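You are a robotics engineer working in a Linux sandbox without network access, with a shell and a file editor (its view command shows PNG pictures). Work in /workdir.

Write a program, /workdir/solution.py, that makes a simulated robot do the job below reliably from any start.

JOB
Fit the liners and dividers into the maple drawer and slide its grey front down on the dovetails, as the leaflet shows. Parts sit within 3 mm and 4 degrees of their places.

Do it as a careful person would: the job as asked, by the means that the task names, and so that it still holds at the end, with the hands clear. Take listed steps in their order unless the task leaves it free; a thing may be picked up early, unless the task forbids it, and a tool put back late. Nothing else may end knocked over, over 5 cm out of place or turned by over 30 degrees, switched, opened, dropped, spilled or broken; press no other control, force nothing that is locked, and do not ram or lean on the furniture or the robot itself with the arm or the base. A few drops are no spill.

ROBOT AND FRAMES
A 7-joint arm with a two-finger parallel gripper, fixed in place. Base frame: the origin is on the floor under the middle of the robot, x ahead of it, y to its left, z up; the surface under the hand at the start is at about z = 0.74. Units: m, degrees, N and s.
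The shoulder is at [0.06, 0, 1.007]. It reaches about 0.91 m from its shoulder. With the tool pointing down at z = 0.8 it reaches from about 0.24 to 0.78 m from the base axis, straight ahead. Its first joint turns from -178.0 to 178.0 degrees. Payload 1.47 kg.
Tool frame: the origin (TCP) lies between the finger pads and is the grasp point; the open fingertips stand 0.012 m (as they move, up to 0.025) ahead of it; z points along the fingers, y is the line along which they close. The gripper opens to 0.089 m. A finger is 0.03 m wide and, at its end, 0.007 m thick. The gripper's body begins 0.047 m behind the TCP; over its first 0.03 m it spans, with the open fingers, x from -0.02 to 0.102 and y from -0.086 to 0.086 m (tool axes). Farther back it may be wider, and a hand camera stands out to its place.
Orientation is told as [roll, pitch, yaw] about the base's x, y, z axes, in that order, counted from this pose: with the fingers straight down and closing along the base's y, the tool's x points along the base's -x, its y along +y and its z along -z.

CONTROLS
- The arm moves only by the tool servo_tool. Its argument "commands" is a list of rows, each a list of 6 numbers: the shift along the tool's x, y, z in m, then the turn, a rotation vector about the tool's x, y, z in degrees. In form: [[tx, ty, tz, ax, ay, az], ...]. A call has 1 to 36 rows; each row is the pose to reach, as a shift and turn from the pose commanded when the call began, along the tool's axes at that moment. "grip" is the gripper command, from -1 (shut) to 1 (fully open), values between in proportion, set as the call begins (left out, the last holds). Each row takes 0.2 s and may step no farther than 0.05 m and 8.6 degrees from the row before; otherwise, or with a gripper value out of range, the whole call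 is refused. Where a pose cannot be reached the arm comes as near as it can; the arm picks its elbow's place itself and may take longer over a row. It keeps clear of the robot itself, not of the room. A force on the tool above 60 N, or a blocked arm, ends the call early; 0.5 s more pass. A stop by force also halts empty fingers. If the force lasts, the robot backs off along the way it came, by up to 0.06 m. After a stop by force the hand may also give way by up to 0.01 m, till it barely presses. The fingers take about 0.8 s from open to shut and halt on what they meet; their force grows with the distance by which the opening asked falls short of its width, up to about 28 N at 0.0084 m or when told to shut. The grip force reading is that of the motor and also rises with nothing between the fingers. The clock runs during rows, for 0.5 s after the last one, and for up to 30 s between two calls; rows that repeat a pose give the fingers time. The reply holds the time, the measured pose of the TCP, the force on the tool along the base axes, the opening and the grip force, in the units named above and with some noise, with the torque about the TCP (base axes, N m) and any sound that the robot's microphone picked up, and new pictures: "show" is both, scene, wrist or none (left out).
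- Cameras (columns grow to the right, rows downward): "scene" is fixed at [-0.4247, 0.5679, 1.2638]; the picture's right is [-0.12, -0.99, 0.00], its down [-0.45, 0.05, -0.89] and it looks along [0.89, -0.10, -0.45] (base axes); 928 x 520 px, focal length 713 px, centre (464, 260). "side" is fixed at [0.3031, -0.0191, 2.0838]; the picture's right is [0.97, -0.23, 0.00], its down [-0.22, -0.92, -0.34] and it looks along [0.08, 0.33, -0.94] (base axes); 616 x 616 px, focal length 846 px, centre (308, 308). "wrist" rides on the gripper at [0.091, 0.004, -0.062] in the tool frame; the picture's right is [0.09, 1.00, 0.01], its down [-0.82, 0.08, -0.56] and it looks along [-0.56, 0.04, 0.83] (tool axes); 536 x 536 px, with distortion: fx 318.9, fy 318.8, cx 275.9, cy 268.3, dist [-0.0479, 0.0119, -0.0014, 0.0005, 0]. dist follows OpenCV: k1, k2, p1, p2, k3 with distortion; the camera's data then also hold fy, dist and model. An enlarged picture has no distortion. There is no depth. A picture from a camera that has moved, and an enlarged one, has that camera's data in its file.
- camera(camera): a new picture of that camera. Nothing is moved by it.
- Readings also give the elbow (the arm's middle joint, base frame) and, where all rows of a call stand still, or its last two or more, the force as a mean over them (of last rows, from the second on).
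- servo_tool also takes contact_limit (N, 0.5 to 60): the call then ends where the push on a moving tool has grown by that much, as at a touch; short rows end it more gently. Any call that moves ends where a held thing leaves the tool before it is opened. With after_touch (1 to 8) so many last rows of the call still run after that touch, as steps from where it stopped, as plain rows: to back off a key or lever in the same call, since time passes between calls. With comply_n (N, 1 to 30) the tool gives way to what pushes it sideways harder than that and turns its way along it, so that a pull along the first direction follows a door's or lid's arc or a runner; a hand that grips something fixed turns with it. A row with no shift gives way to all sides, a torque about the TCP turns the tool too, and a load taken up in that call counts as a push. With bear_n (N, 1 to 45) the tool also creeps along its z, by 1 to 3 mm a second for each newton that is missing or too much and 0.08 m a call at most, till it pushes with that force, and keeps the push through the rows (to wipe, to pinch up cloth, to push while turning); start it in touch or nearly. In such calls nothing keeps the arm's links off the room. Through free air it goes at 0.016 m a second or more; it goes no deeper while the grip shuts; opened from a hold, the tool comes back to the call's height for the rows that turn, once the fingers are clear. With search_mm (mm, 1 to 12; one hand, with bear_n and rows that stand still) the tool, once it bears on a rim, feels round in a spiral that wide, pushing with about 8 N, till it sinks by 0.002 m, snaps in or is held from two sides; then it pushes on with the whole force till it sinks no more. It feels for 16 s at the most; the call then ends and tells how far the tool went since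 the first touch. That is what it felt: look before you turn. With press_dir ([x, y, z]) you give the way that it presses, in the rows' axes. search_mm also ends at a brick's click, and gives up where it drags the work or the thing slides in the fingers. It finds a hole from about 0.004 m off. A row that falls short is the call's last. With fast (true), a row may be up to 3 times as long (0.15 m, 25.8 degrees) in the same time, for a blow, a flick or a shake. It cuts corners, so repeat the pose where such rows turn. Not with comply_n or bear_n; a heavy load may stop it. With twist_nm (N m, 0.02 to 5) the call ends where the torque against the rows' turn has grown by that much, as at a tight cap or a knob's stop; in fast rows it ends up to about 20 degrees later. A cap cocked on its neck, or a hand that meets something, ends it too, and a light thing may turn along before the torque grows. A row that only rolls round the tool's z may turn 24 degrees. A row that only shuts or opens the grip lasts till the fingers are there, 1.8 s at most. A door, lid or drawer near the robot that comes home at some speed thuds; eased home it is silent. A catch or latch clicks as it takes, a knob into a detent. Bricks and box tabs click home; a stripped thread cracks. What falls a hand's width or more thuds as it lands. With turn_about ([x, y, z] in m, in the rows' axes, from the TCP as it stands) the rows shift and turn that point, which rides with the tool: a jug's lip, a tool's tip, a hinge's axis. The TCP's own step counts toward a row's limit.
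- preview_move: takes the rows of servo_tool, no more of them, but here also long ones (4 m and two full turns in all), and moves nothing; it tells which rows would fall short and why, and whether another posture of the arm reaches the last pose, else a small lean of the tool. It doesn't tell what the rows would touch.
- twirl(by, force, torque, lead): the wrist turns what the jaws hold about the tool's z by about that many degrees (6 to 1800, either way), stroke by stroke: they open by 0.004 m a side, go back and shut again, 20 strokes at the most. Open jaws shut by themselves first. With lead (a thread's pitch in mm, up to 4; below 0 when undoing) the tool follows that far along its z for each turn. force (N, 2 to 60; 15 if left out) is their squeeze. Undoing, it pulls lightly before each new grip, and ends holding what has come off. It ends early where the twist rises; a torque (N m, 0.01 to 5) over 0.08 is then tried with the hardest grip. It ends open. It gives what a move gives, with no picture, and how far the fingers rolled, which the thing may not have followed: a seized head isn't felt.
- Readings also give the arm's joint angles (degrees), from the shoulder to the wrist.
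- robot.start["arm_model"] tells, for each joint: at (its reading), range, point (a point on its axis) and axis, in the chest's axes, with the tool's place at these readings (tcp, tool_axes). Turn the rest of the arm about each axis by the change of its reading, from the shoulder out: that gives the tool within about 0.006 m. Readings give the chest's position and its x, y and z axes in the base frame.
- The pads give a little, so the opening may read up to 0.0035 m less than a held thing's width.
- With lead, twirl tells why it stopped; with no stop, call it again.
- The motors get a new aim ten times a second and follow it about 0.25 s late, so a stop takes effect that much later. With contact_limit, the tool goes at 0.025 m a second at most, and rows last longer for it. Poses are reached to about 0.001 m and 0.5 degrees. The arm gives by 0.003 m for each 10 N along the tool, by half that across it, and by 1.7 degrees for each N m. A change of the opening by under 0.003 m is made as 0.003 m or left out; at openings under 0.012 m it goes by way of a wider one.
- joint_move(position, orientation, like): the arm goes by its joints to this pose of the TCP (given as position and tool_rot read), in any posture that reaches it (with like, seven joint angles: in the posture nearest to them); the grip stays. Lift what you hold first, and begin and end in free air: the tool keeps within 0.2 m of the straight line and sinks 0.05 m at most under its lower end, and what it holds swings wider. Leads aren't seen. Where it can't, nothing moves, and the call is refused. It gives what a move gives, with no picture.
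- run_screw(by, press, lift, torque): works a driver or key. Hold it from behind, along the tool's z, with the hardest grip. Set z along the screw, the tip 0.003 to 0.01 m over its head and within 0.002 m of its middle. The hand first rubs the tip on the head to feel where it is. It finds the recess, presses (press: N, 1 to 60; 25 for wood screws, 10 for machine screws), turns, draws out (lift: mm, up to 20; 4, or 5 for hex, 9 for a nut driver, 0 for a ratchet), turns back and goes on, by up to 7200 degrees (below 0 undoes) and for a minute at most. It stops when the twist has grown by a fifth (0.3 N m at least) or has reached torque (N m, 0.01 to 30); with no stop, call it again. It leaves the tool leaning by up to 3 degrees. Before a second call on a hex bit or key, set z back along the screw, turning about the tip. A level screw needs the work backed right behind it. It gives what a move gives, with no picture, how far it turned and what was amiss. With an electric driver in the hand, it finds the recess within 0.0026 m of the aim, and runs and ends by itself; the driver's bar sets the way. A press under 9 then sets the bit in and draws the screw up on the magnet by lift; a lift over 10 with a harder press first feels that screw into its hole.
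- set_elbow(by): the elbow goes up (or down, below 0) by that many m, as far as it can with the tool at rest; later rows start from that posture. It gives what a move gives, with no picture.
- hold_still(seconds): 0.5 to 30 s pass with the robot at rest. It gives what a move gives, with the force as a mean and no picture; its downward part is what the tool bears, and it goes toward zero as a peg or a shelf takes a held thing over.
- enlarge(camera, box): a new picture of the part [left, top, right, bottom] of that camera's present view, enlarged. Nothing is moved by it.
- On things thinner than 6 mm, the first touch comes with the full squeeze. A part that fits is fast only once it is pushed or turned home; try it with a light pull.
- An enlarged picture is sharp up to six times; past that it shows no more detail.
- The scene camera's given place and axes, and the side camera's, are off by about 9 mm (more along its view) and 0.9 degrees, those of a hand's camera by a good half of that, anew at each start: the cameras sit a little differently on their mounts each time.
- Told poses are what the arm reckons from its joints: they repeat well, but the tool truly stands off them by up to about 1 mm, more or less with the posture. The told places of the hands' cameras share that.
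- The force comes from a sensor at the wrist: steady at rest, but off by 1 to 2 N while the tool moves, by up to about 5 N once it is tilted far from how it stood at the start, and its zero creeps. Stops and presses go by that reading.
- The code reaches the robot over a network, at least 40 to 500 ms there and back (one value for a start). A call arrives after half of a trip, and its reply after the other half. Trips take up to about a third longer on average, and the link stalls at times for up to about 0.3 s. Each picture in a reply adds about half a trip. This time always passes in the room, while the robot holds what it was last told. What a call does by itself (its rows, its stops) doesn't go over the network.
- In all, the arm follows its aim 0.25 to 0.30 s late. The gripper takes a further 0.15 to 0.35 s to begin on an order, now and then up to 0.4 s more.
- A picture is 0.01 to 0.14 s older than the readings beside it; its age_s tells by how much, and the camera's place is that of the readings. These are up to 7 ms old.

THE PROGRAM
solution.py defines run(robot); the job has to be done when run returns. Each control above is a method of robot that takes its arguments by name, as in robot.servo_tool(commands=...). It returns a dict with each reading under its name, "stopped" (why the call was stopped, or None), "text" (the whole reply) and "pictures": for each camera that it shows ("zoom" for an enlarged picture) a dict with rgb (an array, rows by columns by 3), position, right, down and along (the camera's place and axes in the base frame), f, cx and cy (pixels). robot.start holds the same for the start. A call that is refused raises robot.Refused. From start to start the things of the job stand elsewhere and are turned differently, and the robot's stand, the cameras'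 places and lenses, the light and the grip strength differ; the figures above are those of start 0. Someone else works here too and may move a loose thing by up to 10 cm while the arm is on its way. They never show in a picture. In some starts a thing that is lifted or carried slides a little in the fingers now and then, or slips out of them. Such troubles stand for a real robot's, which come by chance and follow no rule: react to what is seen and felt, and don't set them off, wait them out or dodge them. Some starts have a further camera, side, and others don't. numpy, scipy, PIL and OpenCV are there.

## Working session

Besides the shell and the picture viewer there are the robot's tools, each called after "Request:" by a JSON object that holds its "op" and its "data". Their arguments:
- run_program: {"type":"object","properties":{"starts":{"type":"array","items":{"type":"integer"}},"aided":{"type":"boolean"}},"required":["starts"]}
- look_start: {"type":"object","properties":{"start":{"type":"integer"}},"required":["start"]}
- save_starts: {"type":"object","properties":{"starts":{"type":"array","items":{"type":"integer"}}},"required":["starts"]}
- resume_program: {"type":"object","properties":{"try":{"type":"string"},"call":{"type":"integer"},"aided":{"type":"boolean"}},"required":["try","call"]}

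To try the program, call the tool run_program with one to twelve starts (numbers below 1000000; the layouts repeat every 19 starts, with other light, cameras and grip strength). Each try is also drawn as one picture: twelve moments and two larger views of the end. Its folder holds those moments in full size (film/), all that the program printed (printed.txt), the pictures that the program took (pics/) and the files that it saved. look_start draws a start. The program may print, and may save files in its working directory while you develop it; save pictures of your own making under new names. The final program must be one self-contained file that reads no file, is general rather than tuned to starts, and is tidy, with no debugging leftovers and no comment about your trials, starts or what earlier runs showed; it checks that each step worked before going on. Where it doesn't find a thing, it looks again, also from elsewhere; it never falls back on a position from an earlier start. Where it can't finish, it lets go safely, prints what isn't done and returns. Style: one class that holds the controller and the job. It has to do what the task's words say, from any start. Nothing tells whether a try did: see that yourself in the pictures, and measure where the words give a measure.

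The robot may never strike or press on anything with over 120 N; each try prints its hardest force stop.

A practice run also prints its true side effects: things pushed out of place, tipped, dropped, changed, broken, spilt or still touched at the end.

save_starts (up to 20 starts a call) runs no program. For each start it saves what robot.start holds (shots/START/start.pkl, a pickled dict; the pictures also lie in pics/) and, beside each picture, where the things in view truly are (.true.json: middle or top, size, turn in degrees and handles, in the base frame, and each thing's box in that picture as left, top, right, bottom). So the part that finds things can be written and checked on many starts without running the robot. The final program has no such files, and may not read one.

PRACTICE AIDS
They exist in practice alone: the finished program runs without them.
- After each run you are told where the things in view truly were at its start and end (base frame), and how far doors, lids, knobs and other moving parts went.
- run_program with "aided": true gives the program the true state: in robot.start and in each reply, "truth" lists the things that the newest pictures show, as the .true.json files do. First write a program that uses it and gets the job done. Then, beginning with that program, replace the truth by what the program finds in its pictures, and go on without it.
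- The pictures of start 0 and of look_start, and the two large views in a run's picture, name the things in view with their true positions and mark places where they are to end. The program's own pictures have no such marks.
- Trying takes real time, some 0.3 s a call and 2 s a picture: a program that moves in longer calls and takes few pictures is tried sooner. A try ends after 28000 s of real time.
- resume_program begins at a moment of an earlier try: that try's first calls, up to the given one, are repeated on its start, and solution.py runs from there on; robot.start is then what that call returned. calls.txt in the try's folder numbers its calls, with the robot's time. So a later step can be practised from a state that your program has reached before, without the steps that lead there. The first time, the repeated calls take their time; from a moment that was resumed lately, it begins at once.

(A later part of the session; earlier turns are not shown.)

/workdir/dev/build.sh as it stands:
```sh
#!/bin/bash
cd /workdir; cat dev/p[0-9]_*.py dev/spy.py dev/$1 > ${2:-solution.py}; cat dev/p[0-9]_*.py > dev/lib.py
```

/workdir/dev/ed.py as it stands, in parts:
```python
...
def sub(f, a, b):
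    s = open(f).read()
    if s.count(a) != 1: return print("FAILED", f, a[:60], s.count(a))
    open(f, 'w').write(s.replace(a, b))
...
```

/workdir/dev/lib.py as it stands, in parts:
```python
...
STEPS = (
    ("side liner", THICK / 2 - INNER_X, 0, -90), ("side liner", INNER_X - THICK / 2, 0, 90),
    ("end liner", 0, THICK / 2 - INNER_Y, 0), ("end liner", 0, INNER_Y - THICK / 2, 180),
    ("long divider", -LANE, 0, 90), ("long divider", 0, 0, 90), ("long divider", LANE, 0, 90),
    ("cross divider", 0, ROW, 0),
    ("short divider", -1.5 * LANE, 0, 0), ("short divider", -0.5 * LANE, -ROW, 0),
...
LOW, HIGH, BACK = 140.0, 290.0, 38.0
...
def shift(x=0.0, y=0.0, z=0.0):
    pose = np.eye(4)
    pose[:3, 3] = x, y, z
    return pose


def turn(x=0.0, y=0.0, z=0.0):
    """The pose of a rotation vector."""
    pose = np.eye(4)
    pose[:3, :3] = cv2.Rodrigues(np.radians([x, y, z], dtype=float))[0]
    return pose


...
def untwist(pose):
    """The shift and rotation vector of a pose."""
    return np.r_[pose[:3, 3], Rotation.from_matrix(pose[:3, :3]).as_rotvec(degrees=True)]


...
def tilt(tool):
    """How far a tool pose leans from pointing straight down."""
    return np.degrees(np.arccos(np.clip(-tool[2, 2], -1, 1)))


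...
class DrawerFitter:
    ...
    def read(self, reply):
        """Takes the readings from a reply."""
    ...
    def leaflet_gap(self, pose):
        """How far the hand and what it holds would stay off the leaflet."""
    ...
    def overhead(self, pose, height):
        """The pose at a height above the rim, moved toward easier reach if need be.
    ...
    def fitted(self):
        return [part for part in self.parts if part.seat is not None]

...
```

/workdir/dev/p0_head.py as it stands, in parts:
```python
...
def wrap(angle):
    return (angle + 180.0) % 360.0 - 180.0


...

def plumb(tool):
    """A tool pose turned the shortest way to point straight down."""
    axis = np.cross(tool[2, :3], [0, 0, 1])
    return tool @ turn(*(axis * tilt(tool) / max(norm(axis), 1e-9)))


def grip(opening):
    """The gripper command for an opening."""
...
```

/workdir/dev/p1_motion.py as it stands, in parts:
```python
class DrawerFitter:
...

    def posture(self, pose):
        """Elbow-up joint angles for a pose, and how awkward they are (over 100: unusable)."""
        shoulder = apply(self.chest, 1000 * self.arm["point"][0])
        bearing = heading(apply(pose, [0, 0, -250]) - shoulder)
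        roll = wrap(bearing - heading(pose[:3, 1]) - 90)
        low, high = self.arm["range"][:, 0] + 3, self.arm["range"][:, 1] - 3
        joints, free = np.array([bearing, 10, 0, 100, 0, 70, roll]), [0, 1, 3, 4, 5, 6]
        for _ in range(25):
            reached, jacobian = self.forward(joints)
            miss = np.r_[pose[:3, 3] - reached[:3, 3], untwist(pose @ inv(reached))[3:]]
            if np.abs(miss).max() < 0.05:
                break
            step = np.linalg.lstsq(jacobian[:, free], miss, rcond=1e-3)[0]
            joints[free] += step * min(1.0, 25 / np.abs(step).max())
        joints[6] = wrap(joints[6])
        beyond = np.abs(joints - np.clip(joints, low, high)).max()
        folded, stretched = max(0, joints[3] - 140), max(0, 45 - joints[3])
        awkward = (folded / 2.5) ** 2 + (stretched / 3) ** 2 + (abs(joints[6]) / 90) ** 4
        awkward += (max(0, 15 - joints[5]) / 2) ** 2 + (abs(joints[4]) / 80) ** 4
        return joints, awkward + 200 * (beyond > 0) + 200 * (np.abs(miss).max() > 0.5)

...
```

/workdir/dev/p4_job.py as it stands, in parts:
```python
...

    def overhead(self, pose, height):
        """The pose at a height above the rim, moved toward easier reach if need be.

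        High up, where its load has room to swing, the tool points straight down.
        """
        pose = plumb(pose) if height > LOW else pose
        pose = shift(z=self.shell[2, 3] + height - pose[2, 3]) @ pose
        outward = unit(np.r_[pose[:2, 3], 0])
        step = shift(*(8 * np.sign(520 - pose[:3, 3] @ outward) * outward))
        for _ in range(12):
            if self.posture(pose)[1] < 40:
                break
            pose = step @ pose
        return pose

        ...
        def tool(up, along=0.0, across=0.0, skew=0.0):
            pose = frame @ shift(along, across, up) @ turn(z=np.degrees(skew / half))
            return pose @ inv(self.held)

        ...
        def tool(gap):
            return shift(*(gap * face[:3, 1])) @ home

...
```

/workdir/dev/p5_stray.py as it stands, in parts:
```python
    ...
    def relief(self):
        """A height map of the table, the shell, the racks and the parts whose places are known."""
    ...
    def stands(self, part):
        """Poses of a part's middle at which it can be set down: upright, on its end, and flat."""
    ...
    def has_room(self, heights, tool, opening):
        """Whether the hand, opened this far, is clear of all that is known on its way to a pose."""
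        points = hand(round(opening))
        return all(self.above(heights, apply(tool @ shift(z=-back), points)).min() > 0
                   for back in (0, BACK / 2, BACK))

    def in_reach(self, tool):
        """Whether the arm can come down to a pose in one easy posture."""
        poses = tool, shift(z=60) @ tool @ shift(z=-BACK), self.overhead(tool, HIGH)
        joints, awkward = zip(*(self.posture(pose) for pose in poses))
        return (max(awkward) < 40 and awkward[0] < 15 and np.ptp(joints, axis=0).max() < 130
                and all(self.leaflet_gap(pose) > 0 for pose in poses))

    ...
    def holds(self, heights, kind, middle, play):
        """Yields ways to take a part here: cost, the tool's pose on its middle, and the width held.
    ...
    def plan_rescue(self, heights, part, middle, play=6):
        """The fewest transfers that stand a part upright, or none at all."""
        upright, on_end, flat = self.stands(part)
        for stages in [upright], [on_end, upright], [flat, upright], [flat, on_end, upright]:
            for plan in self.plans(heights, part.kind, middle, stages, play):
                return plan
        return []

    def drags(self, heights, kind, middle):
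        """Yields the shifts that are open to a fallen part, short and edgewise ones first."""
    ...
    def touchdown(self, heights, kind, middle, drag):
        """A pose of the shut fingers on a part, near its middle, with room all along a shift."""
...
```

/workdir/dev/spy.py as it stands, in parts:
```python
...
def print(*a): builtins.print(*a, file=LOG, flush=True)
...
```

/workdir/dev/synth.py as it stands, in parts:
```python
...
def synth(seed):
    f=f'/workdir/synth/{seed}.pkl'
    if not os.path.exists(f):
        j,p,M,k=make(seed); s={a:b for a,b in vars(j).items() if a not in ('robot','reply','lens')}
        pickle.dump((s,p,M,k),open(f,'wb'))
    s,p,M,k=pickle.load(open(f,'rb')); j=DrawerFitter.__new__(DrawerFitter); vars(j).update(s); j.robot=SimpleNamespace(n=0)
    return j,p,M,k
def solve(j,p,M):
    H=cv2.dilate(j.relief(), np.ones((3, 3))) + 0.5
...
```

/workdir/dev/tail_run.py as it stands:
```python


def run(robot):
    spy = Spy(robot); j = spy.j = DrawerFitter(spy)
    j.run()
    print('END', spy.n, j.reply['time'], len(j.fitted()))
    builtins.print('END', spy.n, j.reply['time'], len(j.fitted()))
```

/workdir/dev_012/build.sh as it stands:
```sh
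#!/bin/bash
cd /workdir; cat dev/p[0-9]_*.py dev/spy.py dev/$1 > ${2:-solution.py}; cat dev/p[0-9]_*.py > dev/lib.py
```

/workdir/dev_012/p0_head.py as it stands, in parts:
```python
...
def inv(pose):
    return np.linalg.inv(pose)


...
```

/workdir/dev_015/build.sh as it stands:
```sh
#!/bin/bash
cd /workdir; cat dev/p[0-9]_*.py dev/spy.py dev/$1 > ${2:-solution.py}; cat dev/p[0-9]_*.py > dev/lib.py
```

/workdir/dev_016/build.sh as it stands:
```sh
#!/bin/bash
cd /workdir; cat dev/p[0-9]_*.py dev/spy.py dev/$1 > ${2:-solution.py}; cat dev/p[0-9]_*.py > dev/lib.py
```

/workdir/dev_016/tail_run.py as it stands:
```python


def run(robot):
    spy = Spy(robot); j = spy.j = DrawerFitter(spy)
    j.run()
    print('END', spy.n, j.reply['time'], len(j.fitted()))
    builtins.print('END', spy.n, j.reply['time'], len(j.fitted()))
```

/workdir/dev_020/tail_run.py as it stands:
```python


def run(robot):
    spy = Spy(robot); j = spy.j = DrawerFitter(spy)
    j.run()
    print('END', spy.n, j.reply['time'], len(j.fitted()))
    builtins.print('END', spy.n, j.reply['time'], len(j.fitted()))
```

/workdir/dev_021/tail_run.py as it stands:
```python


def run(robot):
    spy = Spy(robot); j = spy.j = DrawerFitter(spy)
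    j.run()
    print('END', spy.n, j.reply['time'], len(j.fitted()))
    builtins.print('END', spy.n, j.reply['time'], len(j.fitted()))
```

```bash
cd /workdir/dev; cat > e1_.py <<'E'
from ed import *
sub('p1_motion.py','''    def posture(self, pose):
        """Elbow-up joint angles for a pose, and how awkward they are (over 100: unusable)."""''','''    def posture(self, pose, easy_bend=140):
        """Elbow-up joint angles for a pose, and how awkward they are (over 100: unusable)."""''')
sub('p1_motion.py','max(0, joints[3] - 140)','max(0, joints[3] - easy_bend)')
sub('p5_stray.py','''in one easy posture."""''','''in one posture, bending its elbow far if need be."""''')
sub('p5_stray.py','zip(*(self.posture(pose) for pose in poses))','zip(*(self.posture(pose, easy_bend=158) for pose in poses))')
E
python3 e1_.py; grep -n "def in_reach" -A6 p5_stray.py | awk '{print length($0)": "$0}'; ./build.sh tail_run.py; cat /tmp/ts.sh; time bash /tmp/ts.sh '[900,901,902]' synth.py; ls ../synth | wc -l
```

```text
33: 285:    def in_reach(self, tool):
107: 286-        """Whether the arm can come down to a pose in one posture, bending its elbow far if need be."""
88: 287-        poses = tool, shift(z=60) @ tool @ shift(z=-BACK), self.overhead(tool, HIGH)
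89: 288-        joints, awkward = zip(*(self.posture(pose, easy_bend=158) for pose in poses))
96: 289-        return (max(awkward) < 40 and awkward[0] < 15 and np.ptp(joints, axis=0).max() < 130
74: 290-                and all(self.leaflet_gap(pose) > 0 for pose in poses))
4: 291-
cd /workdir; dev/build.sh tail_run.py /tmp/x.py
export OMP_NUM_THREADS=1; (python3 dev/${2:-t_spot.py} $1 0 > /tmp/o0 2>&1 & python3 dev/${2:-t_spot.py} $1 1 > /tmp/o1 2>&1; wait); grep -q Traceback /tmp/o0 /tmp/o1 && tail -n 5 /tmp/o0 /tmp/o1 || sort /tmp/o0 /tmp/o1
900 FAIL 0 side  [ -15. -208.  -25.] flat31 r450 17s
901 FAIL 0 side  [ -17. -214.  -22.] flat34 r451 5s
902 FAIL 0 side  [ -15. -211.  -22.] flat27 r451 17s
403
real	0m34.636s
user	0m38.691s
sys	0m0.172s
```

```bash
cd /workdir/dev; sed -i 's/in one posture, bending its elbow far if need be\./in one posture, be its elbow bent far./' p5_stray.py; sed -i 's/in one posture, be its elbow bent far\./in one posture.  Its elbow may bend far./' p5_stray.py; ./build.sh tail_run.py; cat > t_.py <<'E'
from synth import *
for s in (900,901):
    j,p,M,k=synth(s); H=cv2.dilate(j.relief(), np.ones((3, 3))) + 0.5
    up,end,flat=j.stands(p)
    for d in j.drags(H,p.kind,M):
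        if abs((d@j.bench[:3,:3])[1])>5: continue
        t=j.touchdown(H,p.kind,M,d); M2=shift(*d)@M
        hs=list(j.holds(H,p.kind,M2,6))
        print(s,'drag',(d@j.bench[:3,:3]).round(),t is not None,len(hs),len(j.plan_rescue(H,p,M2)))
        if (d@j.bench[:3,:3])[0]<0:
          for c,h,w in hs:
            o=[]
            for name,G in (('end',end),('flat',flat)):
                R=[(tilt(g@h)<80, tilt(g@h)<80 and j.has_room(H,shift(z=-4)@g@h,w+8), tilt(g@h)<80 and j.in_reach(g@h)) for g in G]
                o+=[name,np.sum(R,axis=0),np.all(R,axis=1).sum()]
            print('    ',round(c),h[:3,3].round(),h[:3,2].round(1),round(w),'tilt',round(tilt(M2@h)),j.in_reach(M2@h),*o)
E
python3 t_.py
```

```text
900 drag [20.  0.  0.] True 0 0
900 drag [-20.  -0.   0.] True 0 0
900 drag [-45.  -0.   0.] True 2 0
     25 [103. -22.   0.] [-0.3  1.  -0. ] 49 tilt 33 False end [4 4 4] 4 flat [18 11 11] 5
     34 [116. -19.   0.] [-0.3  1.  -0. ] 49 tilt 33 False end [4 4 4] 4 flat [18  8 11] 4
900 drag [45.  0.  0.] True 3 0
900 drag [75.  1.  0.] True 6 0
900 drag [-75.  -1.   0.] True 4 0
     17 [ 77. -22.   0.] [-0.3  1.  -0. ] 49 tilt 33 False end [4 4 4] 4 flat [18  8 11] 4
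     17 [ 90. -16.   0.] [-0.3  1.  -0. ] 49 tilt 33 False end [4 4 4] 4 flat [18  5 11] 1
     21 [103. -13.   0.] [-0.3  1.  -0. ] 49 tilt 33 False end [4 4 4] 4 flat [18  4 11] 0
     29 [116. -13.   0.] [-0.3  1.  -0. ] 49 tilt 33 False end [4 4 4] 4 flat [18  5 11] 1
900 drag [110.   1.   0.] True 2 0
901 drag [-20.   0.   0.] True 0 0
901 drag [-75.   2.   0.] True 3 0
     23 [ 90. -23.   0.] [-0.3  1.  -0. ] 49 tilt 38 False end [4 4 4] 4 flat [18  8 11] 4
     23 [103. -20.   0.] [-0.3  1.  -0. ] 49 tilt 38 False end [4 4 4] 4 flat [18  8 11] 4
     32 [116. -17.   0.] [-0.3  1.  -0. ] 49 tilt 38 False end [4 4 4] 4 flat [18  8 11] 4
```

```bash
cd /workdir/dev; cat > t_.py <<'E'
from synth import *
j,p,M,k=synth(900); H=cv2.dilate(j.relief(), np.ones((3, 3))) + 0.5
M=shift(*(-75*j.bench[:3,0]))@M; print((inv(j.bench)@M).round(1))
for angle,way in product(range(0,360,15),(0,180)):
    f=turn(x=90)@turn(y=angle)@turn(z=way)
    if tilt(M@f)>56: continue
    t=M@shift(80,-20)@f
    poses = t, shift(z=60) @ t @ shift(z=-BACK), j.overhead(t, HIGH)
    J,A=zip(*(j.posture(q,158) for q in poses))
    print(angle,way,(M@f)[:3,2]@j.bench[:3,:3],j.in_reach(M@f),j.has_room(H,t,55),np.round(A),J[0].round(),np.ptp(J,axis=0).max().round())
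E
python3 t_.py | sed -E 's/ +/ /g'
```

```text
[[ -1. -0. 0. -90.4]
 [ -0. -0.5 -0.9 -208.2]
 [ 0. -0.9 0.5 -24.5]
 [ 0. 0. 0. 1. ]]
135 0 [-0.71 -0.37 -0.6 ] True False [0. 0. 0.] [-24. 17. 0. 139. -31. 73. 24.] 59.0
135 180 [-0.71 -0.37 -0.6 ] False False [ 9. 10. 9.] [ -24. 17. 0. 139. -31. 73. -156.] 318.0
150 0 [-0.51 -0.45 -0.74] True False [0. 0. 0.] [-24. 4. 0. 152. -38. 60. 27.] 55.0
150 180 [-0.51 -0.45 -0.74] False False [ 8. 10. 8.] [ -24. 4. 0. 152. -38. 60. -153.] 313.0
165 0 [-0.27 -0.49 -0.83] True False [5. 1. 0.] [-27. -8. 0. 164. -49. 46. 31.] 63.0
165 180 [-0.27 -0.49 -0.83] False False [13. 11. 7.] [ -27. -8. 0. 164. -49. 46. -149.] 310.0
180 0 [-0.01 -0.51 -0.86] True False [42. 40. 0.] [-36. -19. 0. 174. -69. 30. 39.] 75.0
180 180 [-0.01 -0.51 -0.86] False False [47. 52. 7.] [ -36. -19. 0. 174. -69. 30. -141.] 310.0
195 0 [ 0.25 -0.49 -0.83] True True [ 61. 362. 0.] [ -51. -22. 0. 177. -113. 15. 67.] 113.0
195 180 [ 0.25 -0.49 -0.83] False True [ 63. 377. 6.] [ -51. -22. 0. 177. -113. 15. -113.] 290.0
210 0 [ 0.49 -0.44 -0.75] False True [2392. 688. 0.] [-36. 26. 0. 189. 12. -75. -40.] 165.0
210 180 [ 0.49 -0.44 -0.75] False True [2392. 695. 5.] [-36. 26. 0. 189. 13. -75. 140.] 165.0
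225 0 [ 0.7 -0.36 -0.62] False True [339. 707. 0.] [-54. -24. 0. 185. 160. 34. 148.] 239.0
225 180 [ 0.7 -0.36 -0.62] False False [331. 707. 4.] [-54. -24. 0. 185. 160. 34. -32.] 163.0
```

```bash
cd /workdir/dev; grep -n "plumb\|HIGH" p[0-9]*.py | cut -c1-120; cat > e1_.py <<'E'
from ed import *
sub('p0_head.py','''def plumb(tool):
    """A tool pose turned the shortest way to point straight down."""
    axis = np.cross(tool[2, :3], [0, 0, 1])
    return tool @ turn(*(axis * tilt(tool) / max(norm(axis), 1e-9)))


''','')
sub('p4_job.py','''    def overhead(self, pose, height):''','''    def plumb(self, tool):
        """A tool pose turned to point straight down, the shortest way that the wrist allows."""
        axis = np.cross(tool[2, :3], [0, 0, 1])
        down = tool @ turn(*(axis * tilt(tool) / max(norm(axis), 1e-9)))
        before, after = (self.posture(pose)[0][6] for pose in (tool, down))
        roll = before + wrap(after - before)
        return down @ turn(z=np.clip(roll, -168, 168) - roll)

    def overhead(self, pose, height):''')
sub('p4_job.py','pose = plumb(pose) if','pose = self.plumb(pose) if')
E
python3 e1_.py; ./build.sh tail_run.py; bash /tmp/ts.sh '[900,901,902]' synth.py
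```

```text
p0_head.py:78:LOW, HIGH, BACK = 140.0, 290.0, 38.0
p0_head.py:136:def plumb(tool):
p4_job.py:9:        pose = plumb(pose) if height > LOW else pose
p5_stray.py:287:        poses = tool, shift(z=60) @ tool @ shift(z=-BACK), self.overhead(tool, HIGH)
p5_stray.py:393:        self.travel(shift(z=40) @ tool, HIGH, grip=-0.97)
p5_stray.py:408:        self.travel(shift(z=40) @ back, HIGH, grip=grip(width + play))
p5_stray.py:435:            self.rise(HIGH)
900 FAIL 0 side  [ -15. -208.  -25.] flat31 r450 35s
901 FAIL 0 side  [ -17. -214.  -22.] flat34 r451 10s
902 FAIL 0 side  [ -15. -211.  -22.] flat27 r451 37s
```

```bash
cd /workdir/dev; cat > t_.py <<'E'
from synth import *
j,p,M0,k=synth(900); H=cv2.dilate(j.relief(), np.ones((3, 3))) + 0.5
up,end,flat=j.stands(p); print(untwist(inv(j.bench)@j.leaflet))
for d in (45,75,110):
    M2=shift(*(d*j.bench[:3,0]))@M0
    for c,h,w in j.holds(H,p.kind,M2,6):
        t=M2@h; poses = t, shift(z=60) @ t @ shift(z=-BACK), j.overhead(t, HIGH)
        J,A=zip(*(j.posture(q,158) for q in poses)); o=[]
        for name,G in (('end',end),('flat',flat)):
            R=[(tilt(g@h)<80, tilt(g@h)<80 and j.has_room(H,shift(z=-4)@g@h,w+8), tilt(g@h)<80 and j.in_reach(g@h)) for g in G]
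            o+=[name,np.sum(R,axis=0),np.all(R,axis=1).sum()]
        print(d,round(c),h[0,3].round(),'z',(t[:3,2]@j.bench[:3,:3])[0].round(1),'cam',(t[:3,0]@j.bench[:3,:3])[0].round(),np.round(A),np.ptp(J,axis=0).max().round(),[round(j.leaflet_gap(q)) for q in poses],*o)
E
python3 t_.py | sed -E 's/ +/ /g'
```

```text
[158. 46. -55.47 0. 0. -0. ]
45 34 -122.0 z -0.5 cam -1.0 [12. 13. 12.] 39.0 [-43, -32, 151] end [4 4 4] 4 flat [18 5 8] 1
45 23 -109.0 z -0.5 cam -1.0 [12. 13. 12.] 39.0 [-42, -32, 164] end [4 4 4] 4 flat [18 4 8] 0
45 22 -96.0 z -0.5 cam -1.0 [11. 12. 12.] 38.0 [-42, -22, 175] end [4 4 4] 4 flat [18 8 11] 4
45 29 -116.0 z -0.3 cam 1.0 [0. 0. 0.] 35.0 [-21, -24, 135] end [4 4 4] 4 flat [18 5 8] 1
45 21 -103.0 z -0.3 cam 1.0 [0. 0. 0.] 35.0 [-19, -24, 135] end [4 4 4] 4 flat [18 4 8] 0
45 28 -111.0 z -0.0 cam 1.0 [0. 0. 0.] 47.0 [-23, -22, 135] end [0 0 0] 0 flat [18 6 9] 2
75 29 -116.0 z -0.3 cam -1.0 [11. 12. 12.] 33.0 [-37, -21, 126] end [4 4 4] 4 flat [18 5 11] 1
75 21 -103.0 z -0.3 cam -1.0 [11. 12. 12.] 34.0 [-30, -11, 139] end [4 4 4] 4 flat [18 4 11] 0
75 17 -90.0 z -0.3 cam -1.0 [10. 12. 12.] 34.0 [-22, 4, 152] end [4 4 4] 4 flat [18 8 11] 4
75 16 -77.0 z -0.3 cam -1.0 [10. 11. 12.] 35.0 [-14, 18, 165] end [4 4 4] 4 flat [18 8 11] 4
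75 28 -111.0 z -0.0 cam 1.0 [0. 0. 0.] 45.0 [-22, -28, 135] end [0 0 0] 0 flat [18 4 9] 0
75 20 -98.0 z -0.0 cam 1.0 [0. 0. 0.] 46.0 [-22, -26, 135] end [0 0 0] 0 flat [18 4 9] 0
75 16 -85.0 z -0.0 cam 1.0 [0. 0. 0.] 47.0 [-22, -22, 135] end [0 0 0] 0 flat [18 5 10] 1
75 13 -72.0 z -0.0 cam 1.0 [0. 0. 0.] 47.0 [-22, -17, 135] end [0 0 0] 0 flat [18 0 10] 0
75 27 -105.0 z 0.2 cam 1.0 [1. 0. 0.] 67.0 [-27, -14, 135] end [4 0 3] 0 flat [18 4 10] 0
75 22 -92.0 z 0.2 cam 1.0 [1. 0. 0.] 68.0 [-26, 2, 135] end [4 0 3] 0 flat [18 8 12] 4
110 29 -116.0 z -0.3 cam -1.0 [12. 13. 12.] 32.0 [-43, -32, 91] end [4 4 4] 4 flat [18 5 11] 1
110 21 -103.0 z -0.3 cam -1.0 [11. 12. 12.] 33.0 [-43, -32, 104] end [4 4 4] 4 flat [18 4 11] 0
110 17 -90.0 z -0.3 cam -1.0 [11. 12. 12.] 33.0 [-42, -26, 117] end [4 4 4] 4 flat [18 5 11] 1
110 13 -77.0 z -0.3 cam -1.0 [11. 12. 12.] 34.0 [-34, -18, 130] end [4 4 4] 4 flat [18 0 11] 0
110 11 -64.0 z -0.3 cam -1.0 [10. 12. 12.] 34.0 [-27, -7, 143] end [4 4 4] 4 flat [18 0 13] 0
110 9 -51.0 z -0.3 cam -1.0 [10. 12. 12.] 34.0 [-20, 8, 156] end [4 4 4] 4 flat [18 0 14] 0
110 16 -38.0 z -0.3 cam -1.0 [10. 11. 12.] 35.0 [-13, 24, 168] end [4 3 4] 3 flat [18 16 14] 12
110 28 -111.0 z -0.0 cam -1.0 [ 9. 11. 12.] 45.0 [-29, -19, 97] end [0 0 0] 0 flat [18 4 12] 0
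110 21 -98.0 z -0.0 cam -1.0 [ 9. 11. 12.] 44.0 [-25, -3, 110] end [0 0 0] 0 flat [18 8 14] 6
110 17 -85.0 z -0.0 cam -1.0 [ 9. 10. 12.] 43.0 [-21, 10, 123] end [0 0 0] 0 flat [18 8 14] 6
110 13 -72.0 z -0.0 cam -1.0 [ 9. 10. 12.] 44.0 [-16, 23, 136] end [0 0 0] 0 flat [18 0 14] 0
110 27 -100.0 z 0.5 cam 1.0 [3. 1. 0.] 102.0 [-28, -2, 111] end [4 0 4] 0 flat [18 4 9] 0
110 21 -87.0 z 0.5 cam 1.0 [3. 1. 0.] 105.0 [-27, 11, 124] end [4 0 4] 0 flat [18 6 10] 2
110 18 -74.0 z 0.5 cam 1.0 [4. 1. 0.] 107.0 [-25, 25, 135] end [4 0 4] 0 flat [18 9 13] 7
```

```bash
cd /workdir/dev; time bash /tmp/ts.sh 'range(400)' synth.py > /tmp/all.txt; awk '{print $2}' /tmp/all.txt | sort | uniq -c; grep FAIL /tmp/all.txt
```

```text
      5 
      2 "/workdir/dev/lib.py",
      2 'types.SimpleNamespace'
      1 /tmp/o0
      1 /tmp/o1
      2 [step
real	0m6.043s
user	0m6.199s
sys	0m0.091s
```

```bash
cd /workdir/dev; head -8 /tmp/all.txt; ls t_*.py
```

```text
==> /tmp/o0 <==
                                      ~~~^^^^^^^^^^^^^^^^^^^^^^^^^^^^^^^^^^^^^^^^^^^^^
  File "/workdir/dev/lib.py", line 1770, in <genexpr>
    return [step for step in STEPS if all(part.step != step for part in self.fitted())]
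                                          ^^^^^^^^^
AttributeError: 'types.SimpleNamespace' object has no attribute 'step'

==> /tmp/o1 <==
t_.py
t_all.py
t_cache.py
t_hunt.py
t_nudge.py
t_plain.py
t_plan.py
t_plan2.py
t_reach.py
t_replay.py
t_room.py
t_spot.py
t_survey.py
t_swing.py
t_swing2.py
t_why.py
t_why2.py
t_why3.py
```

```bash
cd /workdir/dev; python3 - <<'E'
s=open('synth.py').read()
s=s.replace("j.robot=SimpleNamespace(n=0)\n    return j,p,M,k","j.robot=SimpleNamespace(n=0)\n    for q,st in zip(j.fitted(),STEPS): q.step=st\n    return j,p,M,k")
open('synth.py','w').write(s)
E
(time bash /tmp/ts.sh 'range(400)' synth.py > /tmp/all.txt) 2>&1 | grep real; awk '{print $2}' /tmp/all.txt | sort | uniq -c; grep FAIL /tmp/all.txt
```

```text
Still running in the background as job /tmp/bash_jobs.1000/54c9375b4572 (pid 3947).
```

```bash
cat /tmp/bash_jobs.1000/54c9375b4572/stdout
```

```text
real	17m29.041s
    134 1
    187 2
      8 2t
      4 3
      4 3t
      7 FAIL
     56 N
158 FAIL 11 short [ -8.  32. -20.] flat62 r510 13s
174 FAIL 11 short [-195.   20.  -50.] flat0 r249 4s
176 FAIL 10 short [  45. -399.  -45.] flat9 r799 32s
179 FAIL 11 short [-176.   41.  -30.] flat64 r268 8s
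212 FAIL 6 long  [ 26. 288. -14.] flat75 r741 20s
275 FAIL 11 short [ 100. -359.   -7.] flat90 r826 32s
316 FAIL 11 short [ 132. -328.  -34.] flat28 r797 30s
```

```bash
cd /workdir; dev/build.sh tail_run.py; df -h /workdir | tail -1; rm -f runs/025_*/log.pkl runs/026_start{0,1,3,8,14}/log.pkl
```

```text
/dev/vda        252G  4.5G   77G   6% /
```

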